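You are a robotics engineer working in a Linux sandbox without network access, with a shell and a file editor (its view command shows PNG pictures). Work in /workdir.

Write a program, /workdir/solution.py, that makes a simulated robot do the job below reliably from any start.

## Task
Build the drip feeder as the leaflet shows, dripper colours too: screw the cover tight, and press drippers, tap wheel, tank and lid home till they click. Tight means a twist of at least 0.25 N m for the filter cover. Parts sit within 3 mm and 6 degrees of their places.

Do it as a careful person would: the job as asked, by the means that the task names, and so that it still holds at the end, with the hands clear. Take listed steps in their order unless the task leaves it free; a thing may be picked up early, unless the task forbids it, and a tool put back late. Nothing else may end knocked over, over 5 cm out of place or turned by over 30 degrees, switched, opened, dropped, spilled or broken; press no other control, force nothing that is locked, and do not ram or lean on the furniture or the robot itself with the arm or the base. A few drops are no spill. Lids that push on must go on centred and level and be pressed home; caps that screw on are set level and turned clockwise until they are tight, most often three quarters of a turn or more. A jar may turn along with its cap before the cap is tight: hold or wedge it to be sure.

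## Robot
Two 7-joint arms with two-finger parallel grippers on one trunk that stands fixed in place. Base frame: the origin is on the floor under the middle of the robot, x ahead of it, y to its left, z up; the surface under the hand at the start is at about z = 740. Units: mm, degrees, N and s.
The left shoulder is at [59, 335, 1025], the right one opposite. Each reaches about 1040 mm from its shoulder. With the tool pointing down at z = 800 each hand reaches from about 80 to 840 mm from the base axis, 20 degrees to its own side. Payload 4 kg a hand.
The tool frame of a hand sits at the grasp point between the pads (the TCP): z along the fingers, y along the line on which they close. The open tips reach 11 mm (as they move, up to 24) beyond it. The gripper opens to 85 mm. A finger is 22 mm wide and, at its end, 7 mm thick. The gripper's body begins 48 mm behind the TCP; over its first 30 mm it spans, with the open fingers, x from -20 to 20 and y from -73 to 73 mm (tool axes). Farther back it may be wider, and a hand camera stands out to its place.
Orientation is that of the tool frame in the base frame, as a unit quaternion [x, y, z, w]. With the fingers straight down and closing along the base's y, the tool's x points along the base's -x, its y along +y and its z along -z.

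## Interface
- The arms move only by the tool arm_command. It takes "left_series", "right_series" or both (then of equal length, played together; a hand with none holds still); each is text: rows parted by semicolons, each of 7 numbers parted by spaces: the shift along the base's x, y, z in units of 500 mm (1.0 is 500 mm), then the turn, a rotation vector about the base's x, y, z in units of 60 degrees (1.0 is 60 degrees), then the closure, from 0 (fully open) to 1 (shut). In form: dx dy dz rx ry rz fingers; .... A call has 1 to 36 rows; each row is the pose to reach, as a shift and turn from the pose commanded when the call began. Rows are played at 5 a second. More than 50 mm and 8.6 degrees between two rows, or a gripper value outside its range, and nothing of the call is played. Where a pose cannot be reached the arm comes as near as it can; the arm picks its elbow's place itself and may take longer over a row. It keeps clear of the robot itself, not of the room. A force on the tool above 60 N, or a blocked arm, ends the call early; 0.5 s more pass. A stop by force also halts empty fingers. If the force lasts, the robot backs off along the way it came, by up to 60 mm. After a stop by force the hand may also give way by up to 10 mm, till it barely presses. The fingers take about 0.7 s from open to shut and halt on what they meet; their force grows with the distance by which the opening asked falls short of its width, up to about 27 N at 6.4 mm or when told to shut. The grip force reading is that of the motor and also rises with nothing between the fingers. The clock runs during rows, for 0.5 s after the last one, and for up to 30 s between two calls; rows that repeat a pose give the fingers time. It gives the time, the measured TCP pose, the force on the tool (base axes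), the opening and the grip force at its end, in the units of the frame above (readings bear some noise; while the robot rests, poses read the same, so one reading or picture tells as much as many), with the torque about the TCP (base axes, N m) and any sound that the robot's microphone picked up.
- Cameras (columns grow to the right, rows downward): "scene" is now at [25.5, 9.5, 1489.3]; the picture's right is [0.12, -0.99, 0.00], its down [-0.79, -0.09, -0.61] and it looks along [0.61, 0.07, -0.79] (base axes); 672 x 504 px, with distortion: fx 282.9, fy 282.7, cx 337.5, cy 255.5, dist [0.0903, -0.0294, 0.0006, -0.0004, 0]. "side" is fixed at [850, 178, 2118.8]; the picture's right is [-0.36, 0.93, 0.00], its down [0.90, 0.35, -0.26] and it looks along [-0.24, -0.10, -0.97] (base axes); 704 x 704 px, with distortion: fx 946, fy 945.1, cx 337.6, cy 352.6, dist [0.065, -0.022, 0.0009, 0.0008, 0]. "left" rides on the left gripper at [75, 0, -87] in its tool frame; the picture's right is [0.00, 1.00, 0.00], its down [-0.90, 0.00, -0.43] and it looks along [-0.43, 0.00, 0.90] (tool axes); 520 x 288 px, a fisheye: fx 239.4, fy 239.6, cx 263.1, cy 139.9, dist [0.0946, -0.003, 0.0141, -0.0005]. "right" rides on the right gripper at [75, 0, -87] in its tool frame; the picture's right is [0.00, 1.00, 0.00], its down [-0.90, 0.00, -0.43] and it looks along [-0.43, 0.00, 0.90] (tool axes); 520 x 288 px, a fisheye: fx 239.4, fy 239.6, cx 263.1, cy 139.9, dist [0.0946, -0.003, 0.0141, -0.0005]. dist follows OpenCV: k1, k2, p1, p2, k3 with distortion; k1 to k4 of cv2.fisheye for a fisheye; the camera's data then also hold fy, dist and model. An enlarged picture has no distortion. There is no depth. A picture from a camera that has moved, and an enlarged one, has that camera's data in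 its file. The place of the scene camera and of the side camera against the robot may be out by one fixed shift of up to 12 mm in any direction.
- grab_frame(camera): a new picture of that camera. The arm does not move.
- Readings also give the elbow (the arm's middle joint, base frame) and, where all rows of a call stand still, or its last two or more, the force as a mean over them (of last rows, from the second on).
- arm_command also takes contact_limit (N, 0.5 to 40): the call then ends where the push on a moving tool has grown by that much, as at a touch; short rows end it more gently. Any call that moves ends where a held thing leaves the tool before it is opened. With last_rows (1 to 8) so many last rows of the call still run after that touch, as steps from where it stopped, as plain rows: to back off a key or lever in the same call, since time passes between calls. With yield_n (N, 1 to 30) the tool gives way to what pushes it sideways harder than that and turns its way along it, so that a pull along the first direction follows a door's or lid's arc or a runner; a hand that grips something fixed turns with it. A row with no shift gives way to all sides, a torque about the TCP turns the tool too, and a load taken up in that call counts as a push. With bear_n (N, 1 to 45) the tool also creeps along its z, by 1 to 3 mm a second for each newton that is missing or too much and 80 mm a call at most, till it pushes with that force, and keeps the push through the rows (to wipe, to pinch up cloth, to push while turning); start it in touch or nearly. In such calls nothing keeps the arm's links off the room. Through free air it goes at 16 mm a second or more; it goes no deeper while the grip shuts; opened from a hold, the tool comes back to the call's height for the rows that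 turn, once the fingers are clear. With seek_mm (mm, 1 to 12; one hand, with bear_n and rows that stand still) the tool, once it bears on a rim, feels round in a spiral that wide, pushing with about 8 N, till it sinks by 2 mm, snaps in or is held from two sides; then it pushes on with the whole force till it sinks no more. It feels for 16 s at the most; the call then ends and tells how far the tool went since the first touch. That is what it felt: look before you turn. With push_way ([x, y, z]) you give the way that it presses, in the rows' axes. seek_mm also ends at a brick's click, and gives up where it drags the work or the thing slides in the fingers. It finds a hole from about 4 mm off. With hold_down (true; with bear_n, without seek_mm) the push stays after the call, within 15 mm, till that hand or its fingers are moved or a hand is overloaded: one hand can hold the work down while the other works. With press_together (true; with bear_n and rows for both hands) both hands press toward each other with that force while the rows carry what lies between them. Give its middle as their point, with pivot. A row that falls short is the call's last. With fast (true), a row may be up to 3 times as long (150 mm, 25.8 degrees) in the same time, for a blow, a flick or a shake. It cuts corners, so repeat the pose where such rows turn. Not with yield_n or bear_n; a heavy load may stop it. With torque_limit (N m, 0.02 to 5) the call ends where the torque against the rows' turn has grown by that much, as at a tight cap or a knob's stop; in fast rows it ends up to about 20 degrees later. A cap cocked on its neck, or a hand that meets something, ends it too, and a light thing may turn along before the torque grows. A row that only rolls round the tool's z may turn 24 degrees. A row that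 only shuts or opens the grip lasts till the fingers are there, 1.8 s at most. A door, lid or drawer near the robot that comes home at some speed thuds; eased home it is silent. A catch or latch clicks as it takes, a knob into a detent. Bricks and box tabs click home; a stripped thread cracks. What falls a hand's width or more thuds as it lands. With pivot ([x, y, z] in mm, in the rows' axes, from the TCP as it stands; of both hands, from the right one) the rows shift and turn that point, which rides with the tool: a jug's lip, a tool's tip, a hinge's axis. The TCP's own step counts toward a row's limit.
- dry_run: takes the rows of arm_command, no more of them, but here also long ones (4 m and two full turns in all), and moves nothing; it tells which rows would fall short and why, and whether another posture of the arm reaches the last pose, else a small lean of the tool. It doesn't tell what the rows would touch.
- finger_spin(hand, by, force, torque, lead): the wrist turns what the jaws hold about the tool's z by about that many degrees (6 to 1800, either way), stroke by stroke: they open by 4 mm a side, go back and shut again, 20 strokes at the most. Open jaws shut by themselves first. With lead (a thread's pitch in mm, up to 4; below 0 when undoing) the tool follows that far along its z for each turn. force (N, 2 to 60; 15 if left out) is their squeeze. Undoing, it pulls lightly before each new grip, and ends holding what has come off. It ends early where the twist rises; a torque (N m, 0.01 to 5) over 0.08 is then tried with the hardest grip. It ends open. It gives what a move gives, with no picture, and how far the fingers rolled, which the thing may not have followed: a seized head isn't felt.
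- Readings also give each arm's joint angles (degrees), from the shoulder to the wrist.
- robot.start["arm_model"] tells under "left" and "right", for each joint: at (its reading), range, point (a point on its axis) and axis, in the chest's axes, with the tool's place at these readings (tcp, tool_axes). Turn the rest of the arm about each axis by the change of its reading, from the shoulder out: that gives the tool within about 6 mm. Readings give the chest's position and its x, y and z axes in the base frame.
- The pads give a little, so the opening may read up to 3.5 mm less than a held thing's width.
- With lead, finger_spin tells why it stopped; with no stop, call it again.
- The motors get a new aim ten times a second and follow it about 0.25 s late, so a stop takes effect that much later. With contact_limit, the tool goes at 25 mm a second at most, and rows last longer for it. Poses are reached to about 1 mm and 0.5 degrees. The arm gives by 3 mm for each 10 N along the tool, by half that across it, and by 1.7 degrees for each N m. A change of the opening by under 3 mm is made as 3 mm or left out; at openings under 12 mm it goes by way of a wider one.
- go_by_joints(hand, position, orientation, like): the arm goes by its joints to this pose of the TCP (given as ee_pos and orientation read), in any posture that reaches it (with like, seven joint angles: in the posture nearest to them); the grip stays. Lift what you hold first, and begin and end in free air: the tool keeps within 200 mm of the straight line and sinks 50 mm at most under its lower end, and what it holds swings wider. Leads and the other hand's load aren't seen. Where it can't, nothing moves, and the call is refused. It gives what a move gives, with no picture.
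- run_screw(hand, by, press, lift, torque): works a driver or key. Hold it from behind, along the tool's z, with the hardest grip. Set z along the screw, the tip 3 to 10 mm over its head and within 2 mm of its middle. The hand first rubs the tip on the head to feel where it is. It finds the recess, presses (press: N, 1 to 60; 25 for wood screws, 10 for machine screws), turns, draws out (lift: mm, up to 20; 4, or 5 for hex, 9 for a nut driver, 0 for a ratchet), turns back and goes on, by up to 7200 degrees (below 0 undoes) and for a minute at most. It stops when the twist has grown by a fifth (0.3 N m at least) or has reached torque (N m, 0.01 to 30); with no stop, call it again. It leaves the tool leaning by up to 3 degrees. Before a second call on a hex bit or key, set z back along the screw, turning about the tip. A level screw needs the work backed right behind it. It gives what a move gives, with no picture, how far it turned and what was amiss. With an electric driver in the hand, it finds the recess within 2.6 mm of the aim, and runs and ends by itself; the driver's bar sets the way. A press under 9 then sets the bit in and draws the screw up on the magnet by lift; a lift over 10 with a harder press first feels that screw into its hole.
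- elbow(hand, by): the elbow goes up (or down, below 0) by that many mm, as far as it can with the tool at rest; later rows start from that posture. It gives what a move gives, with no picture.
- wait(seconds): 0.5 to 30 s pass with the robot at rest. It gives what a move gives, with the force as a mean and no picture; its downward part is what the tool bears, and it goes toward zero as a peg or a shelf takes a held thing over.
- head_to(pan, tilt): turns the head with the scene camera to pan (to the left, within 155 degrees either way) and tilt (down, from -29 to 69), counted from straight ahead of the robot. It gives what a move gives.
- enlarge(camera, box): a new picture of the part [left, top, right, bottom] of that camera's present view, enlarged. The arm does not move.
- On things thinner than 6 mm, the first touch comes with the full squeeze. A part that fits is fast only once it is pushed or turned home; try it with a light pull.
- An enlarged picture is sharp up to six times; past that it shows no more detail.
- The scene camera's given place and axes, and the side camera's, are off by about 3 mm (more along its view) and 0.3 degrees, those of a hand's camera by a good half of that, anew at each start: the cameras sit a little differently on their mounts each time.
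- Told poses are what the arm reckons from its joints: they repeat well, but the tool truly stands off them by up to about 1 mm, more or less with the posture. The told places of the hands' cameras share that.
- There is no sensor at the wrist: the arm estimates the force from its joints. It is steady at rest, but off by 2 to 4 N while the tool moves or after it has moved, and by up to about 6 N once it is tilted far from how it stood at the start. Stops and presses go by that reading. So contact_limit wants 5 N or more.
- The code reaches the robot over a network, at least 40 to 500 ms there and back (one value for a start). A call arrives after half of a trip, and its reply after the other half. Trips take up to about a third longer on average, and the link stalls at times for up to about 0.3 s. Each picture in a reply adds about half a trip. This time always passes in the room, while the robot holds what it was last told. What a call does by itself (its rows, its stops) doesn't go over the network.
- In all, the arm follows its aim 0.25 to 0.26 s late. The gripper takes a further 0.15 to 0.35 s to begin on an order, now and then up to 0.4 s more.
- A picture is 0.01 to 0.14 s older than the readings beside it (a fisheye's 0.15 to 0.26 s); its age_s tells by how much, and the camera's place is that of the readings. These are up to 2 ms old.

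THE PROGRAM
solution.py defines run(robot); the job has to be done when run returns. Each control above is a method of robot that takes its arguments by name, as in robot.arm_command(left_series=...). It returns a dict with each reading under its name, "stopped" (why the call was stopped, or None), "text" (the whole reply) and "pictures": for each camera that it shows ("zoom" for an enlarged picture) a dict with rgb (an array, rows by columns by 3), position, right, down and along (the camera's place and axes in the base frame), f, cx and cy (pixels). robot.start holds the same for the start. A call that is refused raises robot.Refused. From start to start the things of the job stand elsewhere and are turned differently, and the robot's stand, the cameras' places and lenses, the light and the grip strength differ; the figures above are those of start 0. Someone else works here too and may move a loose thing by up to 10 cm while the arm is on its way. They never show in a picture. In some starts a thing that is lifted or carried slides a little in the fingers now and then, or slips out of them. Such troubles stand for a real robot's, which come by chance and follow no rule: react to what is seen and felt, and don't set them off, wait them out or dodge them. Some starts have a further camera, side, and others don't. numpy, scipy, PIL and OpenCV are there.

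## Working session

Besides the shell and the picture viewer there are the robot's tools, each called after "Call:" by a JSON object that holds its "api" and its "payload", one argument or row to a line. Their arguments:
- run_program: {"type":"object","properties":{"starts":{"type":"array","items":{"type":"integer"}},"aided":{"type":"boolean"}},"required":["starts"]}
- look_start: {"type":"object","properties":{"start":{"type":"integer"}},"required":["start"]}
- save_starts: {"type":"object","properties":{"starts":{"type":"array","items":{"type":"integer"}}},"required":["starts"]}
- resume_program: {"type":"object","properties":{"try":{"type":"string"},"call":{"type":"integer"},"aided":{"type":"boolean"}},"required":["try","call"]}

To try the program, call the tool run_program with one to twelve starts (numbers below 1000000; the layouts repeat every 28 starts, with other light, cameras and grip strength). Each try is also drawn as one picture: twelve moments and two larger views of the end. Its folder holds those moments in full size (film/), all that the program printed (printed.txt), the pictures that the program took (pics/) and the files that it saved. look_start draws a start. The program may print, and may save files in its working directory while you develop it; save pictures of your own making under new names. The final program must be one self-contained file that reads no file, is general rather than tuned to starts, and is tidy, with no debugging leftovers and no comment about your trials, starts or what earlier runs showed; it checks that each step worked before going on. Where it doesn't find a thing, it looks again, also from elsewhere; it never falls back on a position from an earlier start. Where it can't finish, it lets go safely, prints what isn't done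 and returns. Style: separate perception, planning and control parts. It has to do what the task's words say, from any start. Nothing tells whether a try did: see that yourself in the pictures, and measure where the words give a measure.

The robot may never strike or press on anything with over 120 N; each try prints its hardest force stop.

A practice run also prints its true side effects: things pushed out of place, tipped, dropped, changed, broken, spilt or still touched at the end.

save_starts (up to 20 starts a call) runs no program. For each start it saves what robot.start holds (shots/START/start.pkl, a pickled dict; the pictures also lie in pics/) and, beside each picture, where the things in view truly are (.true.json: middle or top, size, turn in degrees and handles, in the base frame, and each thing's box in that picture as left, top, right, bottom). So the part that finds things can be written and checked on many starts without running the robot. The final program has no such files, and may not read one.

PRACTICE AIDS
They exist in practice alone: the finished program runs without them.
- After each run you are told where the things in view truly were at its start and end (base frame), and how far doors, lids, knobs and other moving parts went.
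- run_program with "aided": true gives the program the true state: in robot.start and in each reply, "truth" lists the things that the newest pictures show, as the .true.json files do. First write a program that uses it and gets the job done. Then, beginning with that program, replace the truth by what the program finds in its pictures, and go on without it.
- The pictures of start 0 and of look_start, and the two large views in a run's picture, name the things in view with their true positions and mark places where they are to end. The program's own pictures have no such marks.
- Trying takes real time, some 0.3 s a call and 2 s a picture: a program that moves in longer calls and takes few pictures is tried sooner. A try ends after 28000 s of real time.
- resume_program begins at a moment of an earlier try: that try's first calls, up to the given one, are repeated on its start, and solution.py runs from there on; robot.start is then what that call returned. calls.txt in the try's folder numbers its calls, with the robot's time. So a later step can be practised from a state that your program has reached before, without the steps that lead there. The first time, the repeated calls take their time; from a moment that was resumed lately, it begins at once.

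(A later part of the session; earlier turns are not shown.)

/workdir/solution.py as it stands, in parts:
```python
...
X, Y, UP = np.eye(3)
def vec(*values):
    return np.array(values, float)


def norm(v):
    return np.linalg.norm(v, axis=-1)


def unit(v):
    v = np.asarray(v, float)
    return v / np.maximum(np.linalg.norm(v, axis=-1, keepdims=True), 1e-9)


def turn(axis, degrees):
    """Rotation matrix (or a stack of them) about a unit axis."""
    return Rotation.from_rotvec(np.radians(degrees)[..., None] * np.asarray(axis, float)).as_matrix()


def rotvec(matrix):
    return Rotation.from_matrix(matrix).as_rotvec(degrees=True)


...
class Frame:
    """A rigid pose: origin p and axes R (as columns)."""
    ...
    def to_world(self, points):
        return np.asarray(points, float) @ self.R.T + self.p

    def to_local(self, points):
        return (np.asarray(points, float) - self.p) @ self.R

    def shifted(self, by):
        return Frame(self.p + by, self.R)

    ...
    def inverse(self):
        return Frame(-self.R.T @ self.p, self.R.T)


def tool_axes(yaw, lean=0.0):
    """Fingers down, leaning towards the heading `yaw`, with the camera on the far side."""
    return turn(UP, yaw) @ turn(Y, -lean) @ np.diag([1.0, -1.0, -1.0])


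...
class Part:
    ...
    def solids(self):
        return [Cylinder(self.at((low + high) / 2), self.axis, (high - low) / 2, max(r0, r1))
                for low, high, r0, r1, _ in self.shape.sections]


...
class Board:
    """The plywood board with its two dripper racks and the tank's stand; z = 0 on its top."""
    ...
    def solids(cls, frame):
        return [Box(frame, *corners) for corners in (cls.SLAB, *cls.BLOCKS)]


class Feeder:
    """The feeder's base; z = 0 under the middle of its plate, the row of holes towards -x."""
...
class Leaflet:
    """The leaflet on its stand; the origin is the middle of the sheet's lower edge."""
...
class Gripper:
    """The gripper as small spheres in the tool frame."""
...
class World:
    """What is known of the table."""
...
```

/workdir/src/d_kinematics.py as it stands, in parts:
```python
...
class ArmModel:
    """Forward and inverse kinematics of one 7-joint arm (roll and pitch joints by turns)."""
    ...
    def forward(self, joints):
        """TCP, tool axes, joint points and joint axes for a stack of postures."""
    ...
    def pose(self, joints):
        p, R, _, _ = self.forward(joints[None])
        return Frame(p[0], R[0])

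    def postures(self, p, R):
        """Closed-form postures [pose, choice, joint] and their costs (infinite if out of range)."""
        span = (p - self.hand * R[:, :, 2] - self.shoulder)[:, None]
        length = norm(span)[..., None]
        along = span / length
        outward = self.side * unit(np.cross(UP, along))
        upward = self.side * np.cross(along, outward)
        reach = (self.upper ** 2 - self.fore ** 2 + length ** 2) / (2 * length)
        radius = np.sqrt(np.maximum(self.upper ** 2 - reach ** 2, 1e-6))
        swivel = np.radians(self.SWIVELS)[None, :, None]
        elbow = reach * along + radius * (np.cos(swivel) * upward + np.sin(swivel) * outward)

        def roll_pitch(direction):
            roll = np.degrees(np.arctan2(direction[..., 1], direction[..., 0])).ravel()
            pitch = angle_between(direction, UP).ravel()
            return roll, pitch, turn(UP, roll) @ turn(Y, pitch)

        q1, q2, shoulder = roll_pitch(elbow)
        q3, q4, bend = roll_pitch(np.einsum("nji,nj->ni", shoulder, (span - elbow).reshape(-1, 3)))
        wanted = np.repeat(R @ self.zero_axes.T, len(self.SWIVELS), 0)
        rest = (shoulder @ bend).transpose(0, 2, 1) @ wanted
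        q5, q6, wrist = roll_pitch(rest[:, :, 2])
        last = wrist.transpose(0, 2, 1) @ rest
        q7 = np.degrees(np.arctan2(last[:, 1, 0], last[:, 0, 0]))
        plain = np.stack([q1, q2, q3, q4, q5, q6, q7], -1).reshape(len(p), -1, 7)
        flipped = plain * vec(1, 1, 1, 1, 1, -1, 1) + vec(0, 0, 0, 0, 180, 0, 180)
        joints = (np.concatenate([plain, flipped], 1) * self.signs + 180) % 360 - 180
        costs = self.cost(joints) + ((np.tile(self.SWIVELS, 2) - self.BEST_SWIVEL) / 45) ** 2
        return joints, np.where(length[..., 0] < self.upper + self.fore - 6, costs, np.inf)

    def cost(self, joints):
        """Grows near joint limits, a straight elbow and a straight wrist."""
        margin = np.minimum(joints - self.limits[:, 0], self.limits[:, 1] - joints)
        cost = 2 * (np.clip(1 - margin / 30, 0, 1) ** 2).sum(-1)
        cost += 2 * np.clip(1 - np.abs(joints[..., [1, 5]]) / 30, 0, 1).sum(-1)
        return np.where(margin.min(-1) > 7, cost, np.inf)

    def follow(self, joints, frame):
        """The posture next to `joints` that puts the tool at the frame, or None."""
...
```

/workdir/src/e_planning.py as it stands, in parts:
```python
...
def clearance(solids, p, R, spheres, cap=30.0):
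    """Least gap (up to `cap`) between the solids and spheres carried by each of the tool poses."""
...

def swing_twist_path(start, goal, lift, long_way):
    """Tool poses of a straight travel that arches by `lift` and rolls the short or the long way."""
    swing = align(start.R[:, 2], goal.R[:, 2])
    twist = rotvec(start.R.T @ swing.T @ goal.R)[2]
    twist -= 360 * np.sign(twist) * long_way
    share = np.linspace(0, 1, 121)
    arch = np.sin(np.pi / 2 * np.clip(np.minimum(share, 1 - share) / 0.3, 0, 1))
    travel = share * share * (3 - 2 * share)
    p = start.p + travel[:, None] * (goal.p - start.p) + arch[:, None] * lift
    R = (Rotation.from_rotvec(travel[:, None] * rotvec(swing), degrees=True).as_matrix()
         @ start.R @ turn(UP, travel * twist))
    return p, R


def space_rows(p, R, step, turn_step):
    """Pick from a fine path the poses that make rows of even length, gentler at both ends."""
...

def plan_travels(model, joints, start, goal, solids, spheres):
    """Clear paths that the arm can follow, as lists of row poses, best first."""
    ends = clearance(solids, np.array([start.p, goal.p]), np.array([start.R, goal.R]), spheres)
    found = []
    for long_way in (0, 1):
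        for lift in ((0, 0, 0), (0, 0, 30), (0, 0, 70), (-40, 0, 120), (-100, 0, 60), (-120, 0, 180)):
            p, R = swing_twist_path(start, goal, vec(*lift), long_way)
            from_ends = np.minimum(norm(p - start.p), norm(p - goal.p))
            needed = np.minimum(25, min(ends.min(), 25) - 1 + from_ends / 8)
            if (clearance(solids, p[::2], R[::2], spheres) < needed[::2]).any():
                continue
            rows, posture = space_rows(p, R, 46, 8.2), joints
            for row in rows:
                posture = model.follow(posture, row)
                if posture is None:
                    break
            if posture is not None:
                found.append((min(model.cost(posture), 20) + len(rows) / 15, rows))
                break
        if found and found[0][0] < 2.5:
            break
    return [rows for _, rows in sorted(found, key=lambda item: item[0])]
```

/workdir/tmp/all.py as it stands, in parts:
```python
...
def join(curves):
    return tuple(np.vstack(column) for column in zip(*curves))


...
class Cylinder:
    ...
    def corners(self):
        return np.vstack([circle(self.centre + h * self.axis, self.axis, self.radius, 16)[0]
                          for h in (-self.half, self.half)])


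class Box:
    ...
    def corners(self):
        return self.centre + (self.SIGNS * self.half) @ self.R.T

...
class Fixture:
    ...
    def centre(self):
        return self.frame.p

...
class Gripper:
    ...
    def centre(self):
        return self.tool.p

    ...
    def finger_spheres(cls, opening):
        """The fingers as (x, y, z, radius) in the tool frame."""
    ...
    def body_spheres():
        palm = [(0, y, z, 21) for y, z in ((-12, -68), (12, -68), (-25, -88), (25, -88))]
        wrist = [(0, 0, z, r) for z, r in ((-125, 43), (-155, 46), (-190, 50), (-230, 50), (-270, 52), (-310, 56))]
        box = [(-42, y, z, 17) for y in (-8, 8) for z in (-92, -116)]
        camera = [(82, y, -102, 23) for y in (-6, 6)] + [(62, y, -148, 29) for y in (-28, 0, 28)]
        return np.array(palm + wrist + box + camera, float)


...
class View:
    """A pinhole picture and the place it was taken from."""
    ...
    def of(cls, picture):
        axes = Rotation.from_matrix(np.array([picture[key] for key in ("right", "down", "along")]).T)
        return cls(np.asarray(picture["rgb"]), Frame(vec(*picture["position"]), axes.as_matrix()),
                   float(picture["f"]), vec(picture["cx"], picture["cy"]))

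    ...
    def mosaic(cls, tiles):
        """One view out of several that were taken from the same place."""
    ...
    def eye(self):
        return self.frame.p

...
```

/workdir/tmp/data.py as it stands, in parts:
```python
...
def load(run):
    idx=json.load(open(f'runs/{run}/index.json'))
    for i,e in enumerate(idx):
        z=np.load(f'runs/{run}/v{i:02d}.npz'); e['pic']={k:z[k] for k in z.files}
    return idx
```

View /workdir/tmp/m2.png

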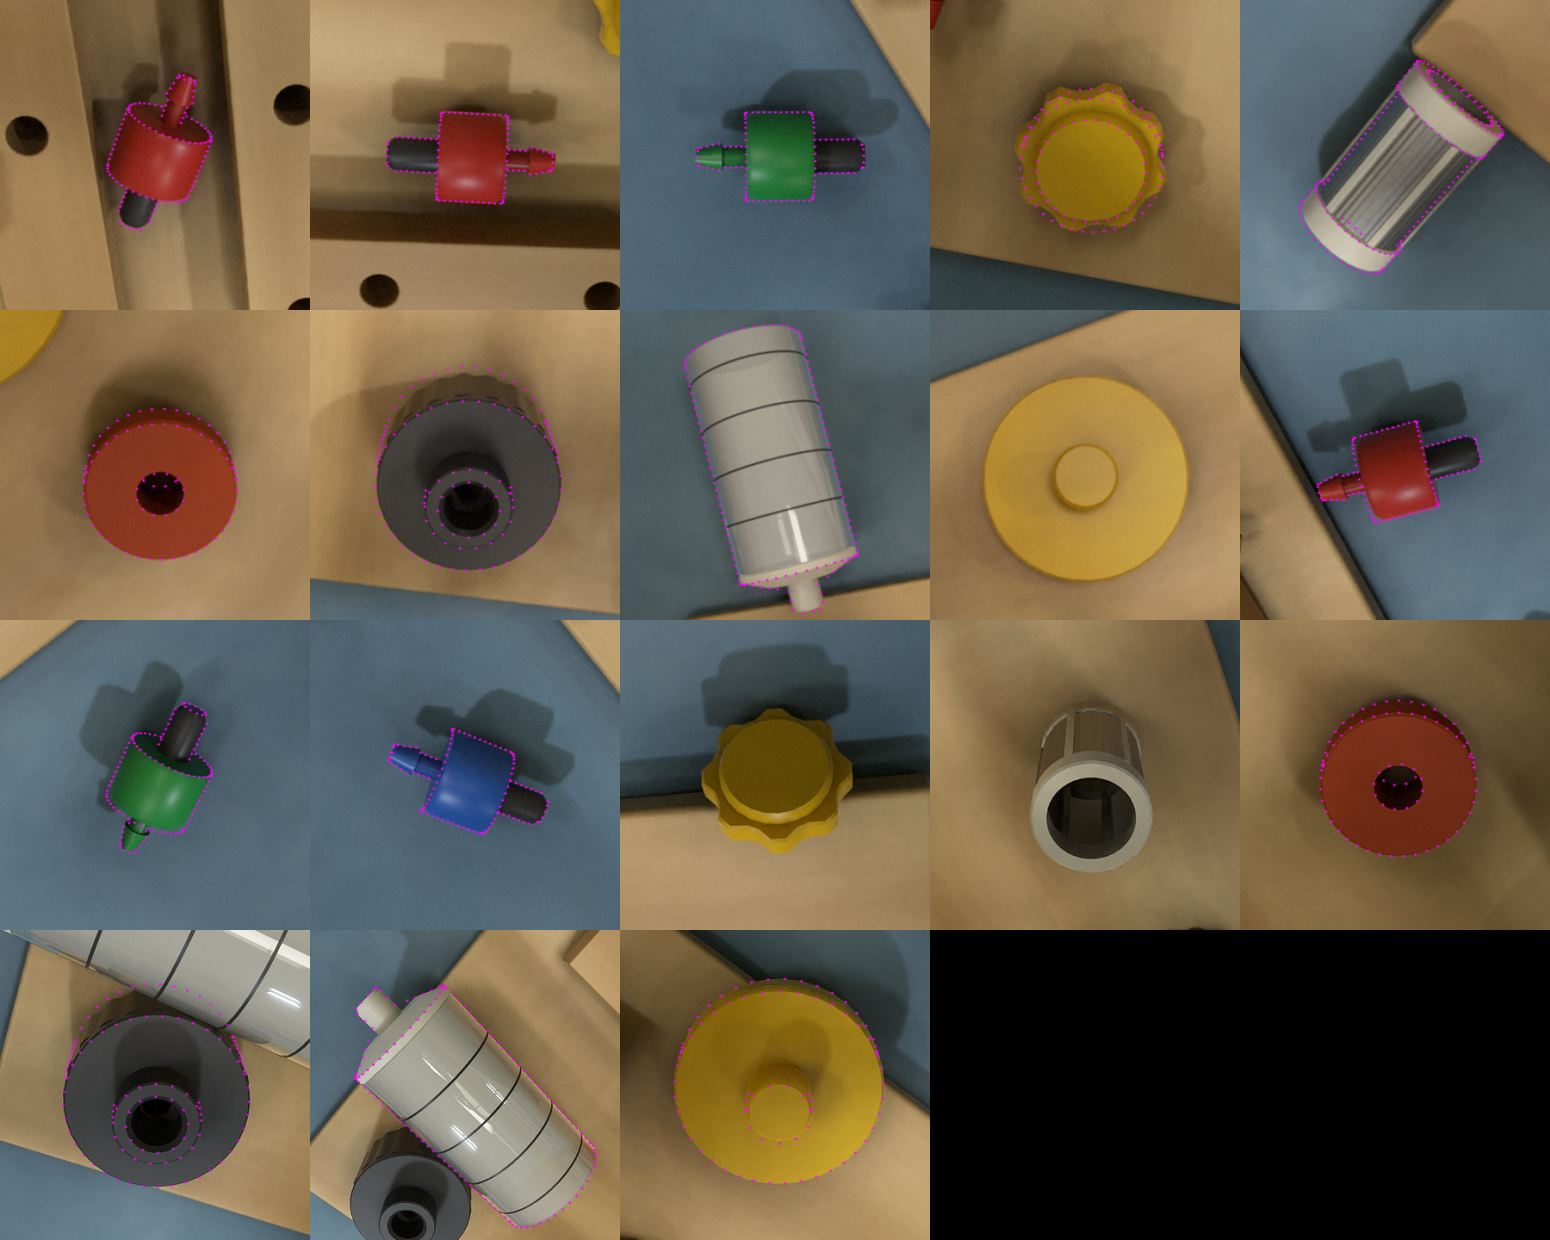

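```bash
cd /workdir && python3 - <<'E'
import pickle,numpy as np
s=pickle.load(open('shots/0/start.pkl','rb'))
print(s['arm_model']['left']['range']); print({k:(v if k!='rgb' else v.shape) for k,v in s['pictures']['left'].items()}); print({k:(v if k!='rgb' else v.shape) for k,v in s['pictures']['scene'].items()})
print([(i,np.round(pickle.load(open(f'shots/{i}/start.pkl','rb'))['pictures']['scene']['position']).astype(int).tolist()) for i in range(0,28,3)])
E
python3 - <<'E'
s=open('/workdir/src/d_kinematics.py').read()
s=s.replace('''        costs = self.cost(joints) + ((np.tile(self.SWIVELS, 2) - self.BEST_SWIVEL) / 45) ** 2
''','''        costs = self.cost(joints, np.tile(self.SWIVELS, 2))
''')
s=s.replace('''    def cost(self, joints):
        """Grows near joint limits, a straight elbow and a straight wrist."""''','''    def swivel(self, joints):
        _, _, _, elbow, _, wrist, _ = self.forward(joints[None])[2][0] - self.shoulder
        outward = self.side * unit(np.cross(UP, wrist))
        return np.degrees(np.arctan2(elbow @ outward, self.side * elbow @ np.cross(unit(wrist), outward)))

    def cost(self, joints, swivel):
        """Grows near joint limits, an upright upper arm, a straight wrist and an odd elbow."""''')
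s=s.replace('''        return np.where(margin.min(-1) > 7, cost, np.inf)''','''        cost += ((swivel - self.BEST_SWIVEL) / 45) ** 2 + 0.7 * (joints[..., 5] < 0)
        return np.where(margin.min(-1) > 7, cost, np.inf)

    def best_posture(self, frame, near):
        """The best posture for a pose, seen from the posture `near`, and its cost."""
        joints, costs = (a[0] for a in self.postures(frame.p[None], frame.R[None]))
        best = (costs + np.abs(joints - near).max(1) / 150).argmin()
        return joints[best], costs[best]''')
open('/workdir/src/d_kinematics.py','w').write(s)
s=open('/workdir/src/e_planning.py').read()
i=s.index('def plan_travels')
s=s[:i]+'''def joint_path(model, joints, start, goal, lift):
    """Tool poses of a travel on which all joints move evenly, arched by `lift`."""
    share, travel, arch = path_shares()
    end, _ = model.best_posture(goal, joints)
    p, R, _, _ = model.forward(joints + travel[:, None] * (end - joints))
    p += np.outer(1 - travel, start.p - p[0]) + np.outer(travel, goal.p - p[-1]) + np.outer(arch, lift)
    amends = np.outer(1 - travel, rotvec(start.R @ R[0].T)) + np.outer(travel, rotvec(goal.R @ R[-1].T))
    return p, Rotation.from_rotvec(amends, degrees=True).as_matrix() @ R


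def plan_travels(model, joints, start, goal, solids, spheres):
    """Clear paths that the arm can follow into a fair posture, as lists of row poses, best first."""
    ends = clearance(solids, np.array([start.p, goal.p]), np.array([start.R, goal.R]), spheres)
    fair = min(model.best_posture(goal, joints)[1], 6)
    ways = [lambda lift: swing_twist_path(start, goal, lift, False),
            lambda lift: swing_twist_path(start, goal, lift, True),
            lambda lift: joint_path(model, joints, start, goal, lift)]
    found = []
    for way in ways:
        for lift in ((0, 0, 0), (0, 0, 30), (0, 0, 70), (-40, 0, 120), (-100, 0, 60), (-120, 0, 180)):
            p, R = way(vec(*lift))
            from_start, from_goal = norm(p - start.p), norm(p - goal.p)
            needed = np.minimum(np.minimum(ends[0] + from_start / 8, ends[1] + from_goal / 8) - 1, 22)
            if (clearance(solids, p[::2], R[::2], spheres) < needed[::2]).any():
                continue
            rows, posture = space_rows(p, R, 46, 8.2), joints
            for row in rows:
                posture = model.follow(posture, row)
                if posture is None:
                    break
            else:
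                excess = model.cost(posture, model.swivel(posture)) - fair
                if excess < 3.5:
                    found.append((excess + len(rows) / 15, rows))
                break
        if found and found[0][0] < 2.2:
            break
    return [rows for _, rows in sorted(found, key=lambda item: item[0])]
'''
s=s.replace('''    share = np.linspace(0, 1, 121)
    arch = np.sin(np.pi / 2 * np.clip(np.minimum(share, 1 - share) / 0.3, 0, 1))
    travel = share * share * (3 - 2 * share)
''','''    travel, arch = path_shares()
''').replace("share, travel, arch = path_shares()","travel, arch = path_shares()")
s=s.replace('''def swing_twist_path''','''def path_shares():
    """Along a fine path: how much of the way is done, and how much of the arch is risen."""
    share = np.linspace(0, 1, 121)
    return share * share * (3 - 2 * share), np.sin(np.pi / 2 * np.clip(np.minimum(share, 1 - share) / 0.3, 0, 1))


def swing_twist_path''')
open('/workdir/src/e_planning.py','w').write(s)
E
cat > src/f_control.py <<'E'


# ----------------------------------------------------------------------------------------
# Control: the link to the robot, the cameras and the motions of one arm
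# ----------------------------------------------------------------------------------------

class Trouble(Exception):
    """A step that did not work and may be tried again."""


class Link:
    """Calls the robot and keeps its newest readings."""

    def __init__(self, robot):
        self.robot = robot
        self.readings = dict(robot.start)

    def call(self, name, **arguments):
        try:
            reply = getattr(self.robot, name)(**arguments)
        except self.robot.Refused as refusal:
            raise Trouble(f"{name} was refused: {refusal}") from refusal
        self.readings.update(reply)
        return reply


class Camera:
    """Takes enlarged pictures. `correction` is how far it truly sits from its told place on its carrier."""

    def __init__(self, link, name, picture, carrier):
        self.link, self.name, self.carrier = link, name, carrier
        self.whole = View.of(picture)
        self.mount = carrier().inverse() @ self.whole.frame
        self.fisheye, self.distortion = picture.get("model") == "fisheye", picture.get("dist", (0, 0))[:2]
        self.correction = np.zeros(3)

    def pixels(self, points):
        """Where points show in the whole, distorted picture."""
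        local = (self.carrier() @ self.mount).to_local(points)
        radius = norm(local[..., :2])[..., None] + 1e-9
        spread = np.arctan2(radius, local[..., 2:])
        spread = spread if self.fisheye else np.tan(np.minimum(spread, 0.95))
        bent = spread * (1 + self.distortion[0] * spread ** 2 + self.distortion[1] * spread ** 4)
        return self.whole.middle + self.whole.focal * bent * local[..., :2] / radius

    def enlarge(self, middle, half):
        half = half * min(1, *((self.whole.size / 2 - 0.1) / half))
        middle = np.clip(middle, half + 0.05, self.whole.size - half - 0.05)
        reply = self.link.call("enlarge", camera=self.name, box=np.r_[middle - half, middle + half].tolist())
        view = View.of(reply["pictures"]["zoom"])
        view.frame = view.frame.shifted(self.carrier().R @ self.correction)
        return view

    def look(self, points):
        """A square picture that just holds these points."""
        pixels = self.pixels(points)
        return self.enlarge((pixels.min(0) + pixels.max(0)) / 2, np.full(2, max(*np.ptp(pixels, axis=0), 48) / 2))

    def scan(self, points, columns=3, rows=2):
        """A large picture of these points, put together from tiles."""
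        pixels = np.clip(self.pixels(points), 0, self.whole.size)
        low, high = pixels.min(0), pixels.max(0)
        half = self.whole.size * (0.53 * (high - low) / (columns, rows) / self.whole.size).max()
        step = (high - low) / (columns, rows)
        return View.mosaic([self.enlarge(low + (vec(column, row) + 0.5) * step, half)
                            for row in range(rows) for column in range(columns)])


class Arm:
    """One arm with its gripper and its camera."""

    FULL_OPENING = 85.2
    MOST_ROWS = 36

    def __init__(self, link, name):
        self.link, self.name = link, name
        chest = Frame(vec(*link.readings["chest position"]), np.array(link.readings["chest axes"]).T)
        self.model = ArmModel(link.readings["arm_model"][name], chest)
        self.camera = Camera(link, name, link.robot.start["pictures"][name], lambda: self.tool)
        self.asked_opening = self.FULL_OPENING

    def reading(self, key):
        return np.array(self.link.readings[f"{self.name}_{key}"], float)

    @property
    def tool(self):
        return Frame(self.reading("ee_pos"), Rotation.from_quat(self.reading("orientation")).as_matrix())

    @property
    def joints(self):
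        return self.reading("joint angles")

    @property
    def opening(self):
        return float(self.reading("opening"))

    @property
    def gripper(self):
        return Gripper(self.tool, self.opening)

    @property
    def force(self):
        return self.reading("wrist_force")

    def series(self, poses):
        """The rows that lead through these poses, as the argument of a call."""
        tool, closure = self.tool, 1 - self.asked_opening / self.FULL_OPENING
        rows = [(*(pose.p - tool.p) / 500, *rotvec(pose.R @ tool.R.T) / 60, closure) for pose in poses]
        return {f"{self.name}_series": ";".join(" ".join(f"{v:.6f}" for v in row) for row in rows)}

    def one_call(self, poses):
        """As many of the poses as one call can hold: its turns count from its start, up to half a turn."""
        turns = norm(rotvec(np.array([pose.R for pose in poses[:self.MOST_ROWS]]) @ self.tool.R.T))
        return poses[:np.argmax(np.r_[turns > 165, True])]

    def play(self, poses, **options):
        while True:
            batch = self.one_call(poses)
            reply = self.link.call("arm_command", **self.series(batch), **options)
            poses = poses[len(batch):]
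            if reply["stopped"] or not poses:
                return reply

    def can_play(self, poses):
        return "fall short" not in self.link.call("dry_run", **self.series(self.one_call(poses)))["text"]

    def move(self, target, step=25.0, **options):
        """Go straight to a pose, `step` mm a row, easing out at the end."""
        shift, spin = target.p - self.tool.p, rotvec(target.R @ self.tool.R.T)
        count = int(np.ceil(max(norm(shift) / step, norm(spin) / 6, 1e-6)))
        shares = np.r_[np.arange(1, count) / count, 1 - 0.3 / count, 1]
        return self.play([Frame(self.tool.p + s * shift, turn(unit(spin), s * norm(spin)) @ self.tool.R)
                          for s in shares], **options)

    def shift(self, by, step=25.0, **options):
        return self.move(self.tool.shifted(by), step, **options)

    def set_fingers(self, opening):
        self.asked_opening = float(np.clip(opening, 0, self.FULL_OPENING))
        return self.play([self.tool] * 3)

    def go_by_joints(self, target, joints):
        return self.link.call("go_by_joints", hand=self.name, position=target.p.tolist(),
                              orientation=Rotation.from_matrix(target.R).as_quat().tolist(),
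                              like=[float(q) for q in joints])
E
cat > tmp/dev.py <<'E'

# ---- dev helpers
import builtins,json,time
_log=open('log.txt','w')
def print(*a,**k): builtins.print(*a,**k,file=_log,flush=True)
np.set_printoptions(precision=1,suppress=True,linewidth=160)
_idx=[]
def save_view(link,tag,v,**extra):
    n=len(_idx); cv2.imwrite(f'v{n:03d}.png',v.rgb[:,:,::-1])
    _idx.append(dict(tag=tag,p=v.frame.p.tolist(),R=v.frame.R.tolist(),focal=v.focal,middle=v.middle.tolist(),truth=link.readings.get('truth'),read={k:x for k,x in link.readings.items() if k.startswith(('left_','right_','time'))},**extra))
    json.dump(_idx,open('index.json','w')); return v
def brief(r,a):
    extra=[l for l in r['text'].split('\n') if not l.startswith(('left_','right_','chest','head','time','left j','right j'))]
    print('   t',r.get('time'),'p',a.tool.p,'F',a.force,'T',a.reading('torque').round(2).tolist(),'open',a.opening,'gf',a.reading('grasp_force'),'stop',r['stopped'],extra)
def guarded(f):
    def g(robot):
        try: f(robot)
        except Exception:
            import traceback; print(traceback.format_exc()); builtins.print('DEV CRASH')
    return g
E
cat > tmp/collect.py <<'E'
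def dev_world(link):
    T={t['name']:t for t in link.robot.start['truth']}
    b=vec(*T['plywood board']['centre'][:2],750)
    lf=vec(*T['drip feeder leaflet']['centre'][:2],740)-X*96 if 'drip feeder leaflet' in T else b+vec(174,0,-10)
    return World(Board(Frame(b,np.eye(3))),Feeder(Frame(b+vec(-33,0,0),np.eye(3))),Leaflet(Frame(lf,np.eye(3))))
def dev_travel(a,w,goal):
    sph=np.vstack([Gripper.finger_spheres(a.asked_opening),Gripper.body_spheres()]); t=a.link.readings['time']; q0=a.joints
    for rows in plan_travels(a.model,a.joints,a.tool,goal,w.solids(),sph):
        if not a.can_play(rows): print(' dry fail'); continue
        r=a.play(rows+rows[-1:]*2)
        print(' travel',a.name,len(rows),'rows t',round(a.link.readings['time']-t,1),'got',a.joints,'sw',a.model.swivel(a.joints).round(),'err',a.tool.p-goal.p,r['stopped'])
        return True
    q,c=a.model.best_posture(goal,a.joints)
    if not np.isfinite(c): print('UNREACHABLE',goal.p); return False
    try: a.go_by_joints(goal,q)
    except Trouble as e: print("REFUSED",goal.p,q0,q,e); return False
    a.play([goal]*2); print(' swing',a.name,q0,q,'t',round(a.link.readings['time']-t,1)); return True
@guarded
def run(robot):
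    import random
    link=Link(robot); L=Arm(link,'left'); Rr=Arm(link,'right'); w=dev_world(link)
    things=robot.start['truth']; rnd=random.Random(int(robot.start['left_ee_pos'][0]*10))
    park={L:Frame(vec(380,560,1000),tool_axes(-150)),Rr:Frame(vec(380,-560,1000),tool_axes(-170))}
    for a in (L,Rr):
        a.asked_opening=60; dev_travel(a,w,park[a])
        save_view(link,'fingers '+a.name,a.camera.look(a.tool.to_world([(0,-45,0),(0,45,0),(0,0,20)])))
    link.call('head_to',pan=0,tilt=50)
    scene=Camera(link,'scene',link.call('grab_frame',camera='scene')['pictures']['scene'],lambda:Frame(np.zeros(3),np.eye(3)))
    pts=np.array([(380,-650,740),(380,700,740),(340,0,740),(1060,0,1010)])
    save_view(link,'survey',scene.scan(pts))
    for a in (Rr,L):
        f=Frame(w.feeder.centre+vec(-10,0,215),tool_axes(rnd.choice([180,-150,-120])))
        dev_travel(a,w,f); save_view(link,'base '+a.name,a.camera.look(w.feeder.solids()[0].corners()))
        mine=[t for t in things if 'size' in t and t['size'][0]<100 and (t['centre'][1]<w.board.centre[1]-20)==(a is Rr)]
        dr=[t for t in mine if 'dripper' in t['name']]; rnd.shuffle(dr)
        for t in dr[:4]+[t for t in mine if 'dripper' not in t['name']]:
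            c=vec(*t['centre']); r=c-a.model.shoulder; h=np.degrees(np.arctan2(r[1],r[0]))
            far=norm(r[:2])>690
            R=tool_axes(h,25) if far else tool_axes(h+rnd.uniform(-110,110),rnd.choice([0,0,-20]) if norm(r[:2])<560 else 0)
            size=t['size'][2]+t['size'][0]
            a.asked_opening=min(85,t['size'][0]+30)
            if dev_travel(a,w,Frame(c-R[:,2]*(75+size*.35),R)): save_view(link,'near '+t['name']+' '+a.name,a.camera.look(c+(30+size*.3)*np.vstack([np.eye(3),-np.eye(3)])))
        if a is Rr: dev_travel(a,w,park[a])
E
cat src/*.py tmp/dev.py tmp/collect.py > solution.py && python3 -c "import solution"; rm -f log.txt
```

```text
[[-175.0, 175.0], [-126.0, 126.0], [-175.0, 175.0], [2.0, 145.0], [-175.0, 175.0], [-117.0, 117.0], [-175.0, 175.0]]
{'position': array([ 429.2,  202.1, 1097.5]), 'right': array([-0.0013,  1.    , -0.0011]), 'down': array([0.9034, 0.0017, 0.4288]), 'along': array([ 4.288e-01, -5.000e-04, -9.034e-01]), 'f': 239.4, 'cx': 263.1, 'cy': 139.9, 'fy': 239.6, 'dist': array([ 0.0946, -0.003 ,  0.0141, -0.0005]), 'model': 'fisheye', 'age_s': 0.224, 'rgb': (288, 520, 3)}
{'position': array([  25.5,    9.5, 1489.3]), 'right': array([ 0.1169, -0.9931,  0.    ]), 'down': array([-0.7863, -0.0926, -0.6109]), 'along': array([ 0.6067,  0.0714, -0.7917]), 'f': 282.9, 'cx': 337.5, 'cy': 255.5, 'fy': 282.7, 'dist': array([ 0.0903, -0.0294,  0.0006, -0.0004,  0.    ]), 'model': 'radial', 'age_s': 0.044, 'rgb': (504, 672, 3)}
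[(0, [26, 10, 1489]), (3, [25, -13, 1489]), (6, [34, 13, 1502]), (9, [17, 4, 1479]), (12, [29, 4, 1494]), (15, [26, -12, 1490]), (18, [28, 2, 1492]), (21, [27, 7, 1491]), (24, [30, 1, 1495]), (27, [30, 13, 1496])]
```

Call:
{"api": "run_program", "payload": {
  "starts": [0,4,7,8,13,14,16,21],
  "aided": true
}}

```text
start 0: the program ran to its end; ended at 82 s after 56 calls; force stops 0; side effects: none; picture: runs/010_start0/film.png
truly, at the start (base frame, mm): filter screen middle [505.0, 245.0, 776.0], turned -90.0 degrees; orange seal middle [663.0, 154.0, 756.0], turned -94.0 degrees; filter cover middle [551.0, 433.0, 764.0], turned -61.0 degrees; feed tank middle [756.0, 373.0, 767.0], turned 77.0 degrees; tank lid middle [671.0, 247.0, 763.0], turned 83.0 degrees; tap wheel middle [706.0, -240.0, 757.0], turned -21.0 degrees; red dripper middle [599.0, -170.0, 760.0], turned 17.0 degrees; green dripper middle [519.0, -332.0, 750.0], turned 75.0 degrees; blue dripper middle [536.0, -204.0, 760.0], turned -28.0 degrees; red dripper middle [581.0, -297.0, 750.0], turned -133.0 degrees; blue dripper middle [521.0, -300.0, 750.0], turned -66.0 degrees; green dripper middle [445.0, -302.0, 750.0], turned -76.0 degrees; feeder base middle [557.0, 60.0, 780.0], turned -90.0 degrees; plywood board middle [590.0, 60.0, 755.0], turned -90.0 degrees; straining cloth middle [570.0, -451.0, 760.0], its own corners [[536.0, -395.0, 741.0], [521.0, -495.0, 741.0], [592.0, -530.0, 741.0], [628.0, -355.0, 741.0]], 29% lying open; drip feeder leaflet middle [861.0, 35.0, 873.0], turned -92.0 degrees
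truly, at the end (base frame, mm): filter screen middle [505.0, 245.0, 776.0], turned -90.0 degrees; orange seal middle [663.0, 154.0, 756.0], turned -94.0 degrees; filter cover middle [551.0, 433.0, 764.0], turned -61.0 degrees; feed tank middle [756.0, 373.0, 767.0], turned 77.0 degrees; tank lid middle [671.0, 247.0, 763.0], turned 83.0 degrees; tap wheel middle [706.0, -240.0, 757.0], turned -21.0 degrees; red dripper middle [599.0, -170.0, 760.0], turned 17.0 degrees; green dripper middle [519.0, -332.0, 750.0], turned 75.0 degrees; blue dripper middle [536.0, -204.0, 760.0], turned -28.0 degrees; red dripper middle [581.0, -297.0, 750.0], turned -133.0 degrees; blue dripper middle [521.0, -300.0, 750.0], turned -66.0 degrees; green dripper middle [445.0, -302.0, 750.0], turned -76.0 degrees; plywood board middle [590.0, 60.0, 755.0], turned -90.0 degrees; feeder base middle [557.0, 60.0, 780.0], turned -90.0 degrees; drip feeder leaflet middle [861.0, 35.0, 873.0], turned -92.0 degrees; straining cloth middle [570.0, -451.0, 760.0], its own corners [[536.0, -395.0, 741.0], [521.0, -495.0, 741.0], [592.0, -530.0, 741.0], [628.0, -355.0, 741.0]], 29% lying open

start 4: the program ran to its end; ended at 86 s after 55 calls; force stops 0; side effects: none; picture: runs/010_start4/film.png
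truly, at the start (base frame, mm): filter screen middle [532.0, 273.0, 776.0], turned 18.0 degrees; orange seal middle [611.0, 174.0, 756.0], turned -10.0 degrees; filter cover middle [506.0, 361.0, 772.0], turned 123.0 degrees; feed tank middle [710.0, 239.0, 777.0], turned -70.0 degrees; tank lid middle [698.0, 117.0, 763.0], turned 159.0 degrees; tap wheel middle [672.0, -309.0, 757.0], turned 26.0 degrees; red dripper middle [501.0, -356.0, 750.0], turned 64.0 degrees; green dripper middle [505.0, -180.0, 773.0], turned -90.0 degrees; blue dripper middle [590.0, -350.0, 750.0], turned 30.0 degrees; red dripper middle [438.0, -115.0, 750.0], turned 110.0 degrees; blue dripper middle [531.0, -238.0, 760.0], turned 150.0 degrees; green dripper middle [536.0, -289.0, 760.0], turned -14.0 degrees; straining cloth middle [570.0, -501.0, 760.0], its own corners [[536.0, -445.0, 741.0], [521.0, -545.0, 741.0], [592.0, -580.0, 741.0], [628.0, -405.0, 741.0]], 29% lying open; feeder base middle [557.0, 10.0, 780.0], turned -90.0 degrees; plywood board middle [590.0, 10.0, 755.0], turned -90.0 degrees; drip feeder leaflet middle [860.0, 10.0, 873.0], turned -90.0 degrees
truly, at the end (base frame, mm): filter screen middle [532.0, 273.0, 776.0], turned 18.0 degrees; orange seal middle [611.0, 174.0, 756.0], turned -10.0 degrees; filter cover middle [506.0, 361.0, 772.0], turned 123.0 degrees; feed tank middle [710.0, 239.0, 777.0], turned -70.0 degrees; tank lid middle [698.0, 117.0, 763.0], turned 159.0 degrees; tap wheel middle [672.0, -309.0, 757.0], turned 26.0 degrees; red dripper middle [501.0, -356.0, 750.0], turned 64.0 degrees; green dripper middle [505.0, -180.0, 773.0], turned -90.0 degrees; blue dripper middle [590.0, -350.0, 750.0], turned 30.0 degrees; red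 dripper middle [438.0, -115.0, 750.0], turned 110.0 degrees; blue dripper middle [531.0, -238.0, 760.0], turned 150.0 degrees; green dripper middle [536.0, -289.0, 760.0], turned -14.0 degrees; drip feeder leaflet middle [860.0, 10.0, 873.0], turned -90.0 degrees; plywood board middle [590.0, 10.0, 755.0], turned -90.0 degrees; feeder base middle [557.0, 10.0, 780.0], turned -90.0 degrees; straining cloth middle [570.0, -501.0, 760.0], its own corners [[536.0, -445.0, 741.0], [521.0, -545.0, 741.0], [592.0, -580.0, 741.0], [628.0, -405.0, 741.0]], 29% lying open

start 7: the program ran to its end; ended at 78 s after 57 calls; force stops 0; side effects: none; picture: runs/010_start7/film.png
truly, at the start (base frame, mm): filter screen middle [555.0, 95.0, 776.0], turned -90.0 degrees; orange seal middle [761.0, -115.0, 756.0], turned 65.0 degrees; filter cover middle [554.0, 278.0, 770.0], turned 131.0 degrees; feed tank middle [751.0, 85.0, 777.0], turned -78.0 degrees; tank lid middle [763.0, 31.0, 763.0], turned -72.0 degrees; tap wheel middle [776.0, -318.0, 754.0], turned -97.0 degrees; red dripper middle [491.0, -139.0, 750.0], turned 77.0 degrees; green dripper middle [584.0, -475.0, 750.0], turned 165.0 degrees; blue dripper middle [639.0, -478.0, 750.0], turned 30.0 degrees; red dripper middle [457.0, -175.0, 750.0], turned 6.0 degrees; blue dripper middle [586.0, -308.0, 760.0], turned -26.0 degrees; green dripper middle [509.0, -466.0, 750.0], turned 176.0 degrees; feeder base middle [607.0, -90.0, 780.0], turned -90.0 degrees; plywood board middle [640.0, -90.0, 755.0], turned -90.0 degrees
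truly, at the end (base frame, mm): filter screen middle [555.0, 95.0, 776.0], turned -90.0 degrees; orange seal middle [761.0, -115.0, 756.0], turned 65.0 degrees; filter cover middle [554.0, 278.0, 770.0], turned 131.0 degrees; feed tank middle [751.0, 85.0, 777.0], turned -78.0 degrees; tank lid middle [763.0, 31.0, 763.0], turned -72.0 degrees; tap wheel middle [776.0, -318.0, 754.0], turned -97.0 degrees; red dripper middle [491.0, -139.0, 750.0], turned 77.0 degrees; green dripper middle [584.0, -475.0, 750.0], turned 165.0 degrees; blue dripper middle [639.0, -478.0, 750.0], turned 30.0 degrees; red dripper middle [457.0, -175.0, 750.0], turned 6.0 degrees; blue dripper middle [586.0, -308.0, 760.0], turned -26.0 degrees; green dripper middle [509.0, -466.0, 750.0], turned 176.0 degrees; plywood board middle [640.0, -90.0, 755.0], turned -90.0 degrees; feeder base middle [607.0, -90.0, 780.0], turned -90.0 degrees; drip feeder leaflet middle [910.0, -90.0, 873.0], turned -90.0 degrees; straining cloth middle [620.0, -601.0, 760.0], its own corners [[586.0, -545.0, 741.0], [571.0, -645.0, 741.0], [642.0, -680.0, 741.0], [678.0, -505.0, 741.0]], 29% lying open

start 8: the program ran to its end; ended at 86 s after 56 calls; force stops 0; side effects: none; picture: runs/010_start8/film.png
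truly, at the start (base frame, mm): filter screen middle [501.0, 369.0, 766.0], turned -170.0 degrees; orange seal middle [610.0, 226.0, 756.0], turned -179.0 degrees; filter cover middle [492.0, 298.0, 774.0], turned 171.0 degrees; feed tank middle [678.0, 171.0, 777.0], turned -101.0 degrees; tank lid middle [685.0, 118.0, 763.0], turned 66.0 degrees; tap wheel middle [666.0, -278.0, 757.0], turned -134.0 degrees; red dripper middle [540.0, -248.0, 760.0], turned -3.0 degrees; green dripper middle [481.0, -357.0, 750.0], turned 114.0 degrees; blue dripper middle [538.0, -170.0, 760.0], turned 25.0 degrees; red dripper middle [537.0, -376.0, 750.0], turned 11.0 degrees; blue dripper middle [538.0, -290.0, 760.0], turned -34.0 degrees; green dripper middle [576.0, -401.0, 750.0], turned 83.0 degrees; feeder base middle [557.0, 10.0, 780.0], turned -90.0 degrees; plywood board middle [590.0, 10.0, 755.0], turned -90.0 degrees; straining cloth middle [570.0, -501.0, 760.0], its own corners [[536.0, -445.0, 741.0], [521.0, -545.0, 741.0], [592.0, -580.0, 741.0], [628.0, -405.0, 741.0]], 29% lying open; drip feeder leaflet middle [863.0, -17.0, 873.0], turned -89.0 degrees
truly, at the end (base frame, mm): filter screen middle [501.0, 369.0, 766.0], turned -170.0 degrees; orange seal middle [610.0, 226.0, 756.0], turned -179.0 degrees; filter cover middle [492.0, 298.0, 774.0], turned 171.0 degrees; feed tank middle [678.0, 171.0, 777.0], turned -101.0 degrees; tank lid middle [685.0, 118.0, 763.0], turned 66.0 degrees; tap wheel middle [666.0, -278.0, 757.0], turned -134.0 degrees; red dripper middle [540.0, -248.0, 760.0], turned -3.0 degrees; green dripper middle [481.0, -357.0, 750.0], turned 114.0 degrees; blue dripper middle [538.0, -170.0, 760.0], turned 25.0 degrees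; red dripper middle [537.0, -376.0, 750.0], turned 11.0 degrees; blue dripper middle [538.0, -290.0, 760.0], turned -34.0 degrees; green dripper middle [576.0, -401.0, 750.0], turned 83.0 degrees; plywood board middle [590.0, 10.0, 755.0], turned -90.0 degrees; feeder base middle [557.0, 10.0, 780.0], turned -90.0 degrees; drip feeder leaflet middle [863.0, -17.0, 873.0], turned -89.0 degrees; straining cloth middle [570.0, -501.0, 760.0], its own corners [[536.0, -445.0, 741.0], [521.0, -545.0, 741.0], [592.0, -580.0, 741.0], [628.0, -405.0, 741.0]], 29% lying open

start 13: the program ran to its end; ended at 101 s after 57 calls; force stops 0; side effects: none; picture: runs/010_start13/film.png
truly, at the start (base frame, mm): filter screen middle [505.0, 195.0, 776.0], turned -90.0 degrees; orange seal middle [676.0, 78.0, 756.0], turned 156.0 degrees; filter cover middle [498.0, 282.0, 774.0], turned 172.0 degrees; feed tank middle [651.0, 348.0, 777.0], turned -112.0 degrees; tank lid middle [697.0, 210.0, 763.0], turned 55.0 degrees; tap wheel middle [620.0, -255.0, 757.0], turned 52.0 degrees; red dripper middle [536.0, -321.0, 760.0], turned 82.0 degrees; green dripper middle [536.0, -238.0, 760.0], turned 10.0 degrees; blue dripper middle [539.0, -284.0, 760.0], turned -8.0 degrees; red dripper middle [513.0, -363.0, 750.0], turned -16.0 degrees; blue dripper middle [415.0, -130.0, 750.0], turned -101.0 degrees; green dripper middle [580.0, -359.0, 750.0], turned -141.0 degrees; feeder base middle [557.0, 10.0, 780.0], turned -90.0 degrees; plywood board middle [590.0, 10.0, 755.0], turned -90.0 degrees; straining cloth middle [570.0, -501.0, 760.0], its own corners [[536.0, -445.0, 741.0], [521.0, -545.0, 741.0], [592.0, -580.0, 741.0], [628.0, -405.0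, 741.0]], 29% lying open; drip feeder leaflet middle [863.0, 3.0, 873.0], turned -90.0 degrees
truly, at the end (base frame, mm): filter screen middle [505.0, 195.0, 776.0], turned -90.0 degrees; orange seal middle [676.0, 78.0, 756.0], turned 156.0 degrees; filter cover middle [498.0, 282.0, 774.0], turned 172.0 degrees; feed tank middle [651.0, 348.0, 777.0], turned -112.0 degrees; tank lid middle [697.0, 210.0, 763.0], turned 55.0 degrees; tap wheel middle [620.0, -255.0, 757.0], turned 52.0 degrees; red dripper middle [536.0, -321.0, 760.0], turned 82.0 degrees; green dripper middle [536.0, -238.0, 760.0], turned 10.0 degrees; blue dripper middle [539.0, -284.0, 760.0], turned -8.0 degrees; red dripper middle [513.0, -363.0, 750.0], turned -16.0 degrees; blue dripper middle [415.0, -130.0, 750.0], turned -101.0 degrees; green dripper middle [580.0, -359.0, 750.0], turned -141.0 degrees; plywood board middle [590.0, 10.0, 755.0], turned -90.0 degrees; drip feeder leaflet middle [863.0, 3.0, 873.0], turned -90.0 degrees; feeder base middle [557.0, 10.0, 780.0], turned -90.0 degrees; straining cloth middle [570.0, -501.0, 760.0], its own corners [[536.0, -445.0, 741.0], [521.0, -545.0, 741.0], [592.0, -580.0, 741.0], [628.0, -405.0, 741.0]], 29% lying open

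start 14: the program ran to its end; ended at 100 s after 56 calls; force stops 0; side effects: none; picture: runs/010_start14/film.png
truly, at the start (base frame, mm): filter screen middle [613.0, 227.0, 776.0], turned 149.0 degrees; orange seal middle [781.0, 41.0, 749.0], turned 97.0 degrees; filter cover middle [503.0, 343.0, 770.0], turned 86.0 degrees; feed tank middle [852.0, 270.0, 767.0], turned 171.0 degrees; tank lid middle [741.0, 142.0, 763.0], turned -145.0 degrees; tap wheel middle [687.0, -293.0, 757.0], turned -85.0 degrees; red dripper middle [470.0, -34.0, 750.0], turned 157.0 degrees; green dripper middle [463.0, -81.0, 750.0], turned 174.0 degrees; blue dripper middle [581.0, -172.0, 760.0], turned -19.0 degrees; red dripper middle [546.0, -351.0, 750.0], turned 156.0 degrees; blue dripper middle [604.0, -341.0, 751.0], turned -74.0 degrees; green dripper middle [584.0, -251.0, 760.0], turned -31.0 degrees; feeder base middle [607.0, 10.0, 780.0], turned -90.0 degrees; plywood board middle [640.0, 10.0, 755.0], turned -90.0 degrees
truly, at the end (base frame, mm): filter screen middle [613.0, 227.0, 776.0], turned 149.0 degrees; orange seal middle [781.0, 41.0, 749.0], turned 97.0 degrees; filter cover middle [503.0, 343.0, 770.0], turned 86.0 degrees; feed tank middle [852.0, 270.0, 767.0], turned 171.0 degrees; tank lid middle [741.0, 142.0, 763.0], turned -145.0 degrees; tap wheel middle [687.0, -293.0, 757.0], turned -85.0 degrees; red dripper middle [470.0, -34.0, 750.0], turned 157.0 degrees; green dripper middle [463.0, -81.0, 750.0], turned 174.0 degrees; blue dripper middle [581.0, -172.0, 760.0], turned -19.0 degrees; red dripper middle [546.0, -351.0, 750.0], turned 156.0 degrees; blue dripper middle [604.0, -341.0, 751.0], turned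 -74.0 degrees; green dripper middle [584.0, -251.0, 760.0], turned -31.0 degrees; plywood board middle [640.0, 10.0, 755.0], turned -90.0 degrees; feeder base middle [607.0, 10.0, 780.0], turned -90.0 degrees; drip feeder leaflet middle [915.0, -4.0, 873.0], turned -91.0 degrees; straining cloth middle [620.0, -501.0, 760.0], its own corners [[586.0, -445.0, 741.0], [571.0, -545.0, 741.0], [642.0, -580.0, 741.0], [678.0, -405.0, 741.0]], 29% lying open

start 16: the program ran to its end; ended at 85 s after 54 calls; force stops 0; side effects: none; picture: runs/010_start16/film.png
truly, at the start (base frame, mm): filter screen middle [505.0, 295.0, 776.0], turned -90.0 degrees; orange seal middle [727.0, 35.0, 752.0], turned 65.0 degrees; filter cover middle [435.0, 400.0, 770.0], turned 175.0 degrees; feed tank middle [696.0, 482.0, 772.0], turned 44.0 degrees; tank lid middle [707.0, 127.0, 763.0], turned -109.0 degrees; tap wheel middle [710.0, -127.0, 757.0], turned 73.0 degrees; red dripper middle [532.0, -280.0, 750.0], turned -65.0 degrees; green dripper middle [600.0, -175.0, 760.0], turned -32.0 degrees; blue dripper middle [565.0, -80.0, 773.0], turned -90.0 degrees; red dripper middle [537.0, -196.0, 760.0], turned -28.0 degrees; blue dripper middle [579.0, -220.0, 760.0], turned 115.0 degrees; green dripper middle [470.0, -260.0, 750.0], turned 115.0 degrees; feeder base middle [557.0, 110.0, 780.0], turned -90.0 degrees; plywood board middle [590.0, 110.0, 755.0], turned -90.0 degrees; drip feeder leaflet middle [860.0, 110.0, 873.0], turned -90.0 degrees
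truly, at the end (base frame, mm): filter screen middle [505.0, 295.0, 776.0], turned -90.0 degrees; orange seal middle [727.0, 35.0, 752.0], turned 65.0 degrees; filter cover middle [435.0, 400.0, 770.0], turned 175.0 degrees; feed tank middle [696.0, 482.0, 772.0], turned 44.0 degrees; tank lid middle [707.0, 127.0, 763.0], turned -109.0 degrees; tap wheel middle [710.0, -127.0, 757.0], turned 73.0 degrees; red dripper middle [532.0, -280.0, 750.0], turned -65.0 degrees; green dripper middle [600.0, -175.0, 760.0], turned -32.0 degrees; blue dripper middle [565.0, -80.0, 773.0], turned -90.0 degrees; red dripper middle [537.0, -196.0, 760.0], turned -28.0 degrees; blue dripper middle [579.0, -220.0, 760.0], turned 115.0 degrees; green dripper middle [470.0, -260.0, 750.0], turned 115.0 degrees; drip feeder leaflet middle [860.0, 110.0, 873.0], turned -90.0 degrees; plywood board middle [590.0, 110.0, 755.0], turned -90.0 degrees; feeder base middle [557.0, 110.0, 780.0], turned -90.0 degrees; straining cloth middle [570.0, -401.0, 760.0], its own corners [[536.0, -345.0, 741.0], [521.0, -445.0, 741.0], [592.0, -480.0, 741.0], [628.0, -305.0, 741.0]], 29% lying open

start 21: the program ran to its end; ended at 78 s after 54 calls; force stops 0; side effects: none; picture: runs/010_start21/film.png
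truly, at the start (base frame, mm): filter screen middle [472.0, 320.0, 754.0], turned 88.0 degrees; orange seal middle [776.0, -71.0, 753.0], turned 27.0 degrees; filter cover middle [581.0, 387.0, 764.0], turned 109.0 degrees; feed tank middle [604.0, 283.0, 777.0], turned 90.0 degrees; tank lid middle [756.0, 230.0, 763.0], turned 90.0 degrees; tap wheel middle [670.0, -308.0, 757.0], turned 179.0 degrees; red dripper middle [613.0, -326.0, 760.0], turned -66.0 degrees; green dripper middle [587.0, -215.0, 760.0], turned -30.0 degrees; blue dripper middle [562.0, -143.0, 760.0], turned 70.0 degrees; red dripper middle [594.0, -384.0, 750.0], turned 146.0 degrees; blue dripper middle [569.0, -346.0, 750.0], turned -58.0 degrees; green dripper middle [490.0, -73.0, 750.0], turned 69.0 degrees; straining cloth middle [620.0, -501.0, 760.0], its own corners [[586.0, -445.0, 741.0], [571.0, -545.0, 741.0], [642.0, -580.0, 741.0], [678.0, -405.0, 741.0]], 29% lying open; feeder base middle [607.0, 10.0, 780.0], turned -90.0 degrees; plywood board middle [640.0, 10.0, 755.0], turned -90.0 degrees
truly, at the end (base frame, mm): filter screen middle [472.0, 320.0, 754.0], turned 88.0 degrees; orange seal middle [776.0, -71.0, 753.0], turned 27.0 degrees; filter cover middle [581.0, 387.0, 764.0], turned 109.0 degrees; feed tank middle [604.0, 283.0, 777.0], turned 90.0 degrees; tank lid middle [756.0, 230.0, 763.0], turned 90.0 degrees; tap wheel middle [670.0, -308.0, 757.0], turned 179.0 degrees; red dripper middle [613.0, -326.0, 760.0], turned -66.0 degrees; green dripper middle [587.0, -215.0, 760.0], turned -30.0 degrees; blue dripper middle [562.0, -143.0, 760.0], turned 70.0 degrees; red dripper middle [594.0, -384.0, 750.0], turned 146.0 degrees; blue dripper middle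 [569.0, -346.0, 750.0], turned -58.0 degrees; green dripper middle [490.0, -73.0, 750.0], turned 69.0 degrees; plywood board middle [640.0, 10.0, 755.0], turned -90.0 degrees; feeder base middle [607.0, 10.0, 780.0], turned -90.0 degrees; drip feeder leaflet middle [907.0, -6.0, 873.0], turned -90.0 degrees; straining cloth middle [620.0, -501.0, 760.0], its own corners [[586.0, -445.0, 741.0], [571.0, -545.0, 741.0], [642.0, -580.0, 741.0], [678.0, -405.0, 741.0]], 29% lying open
```

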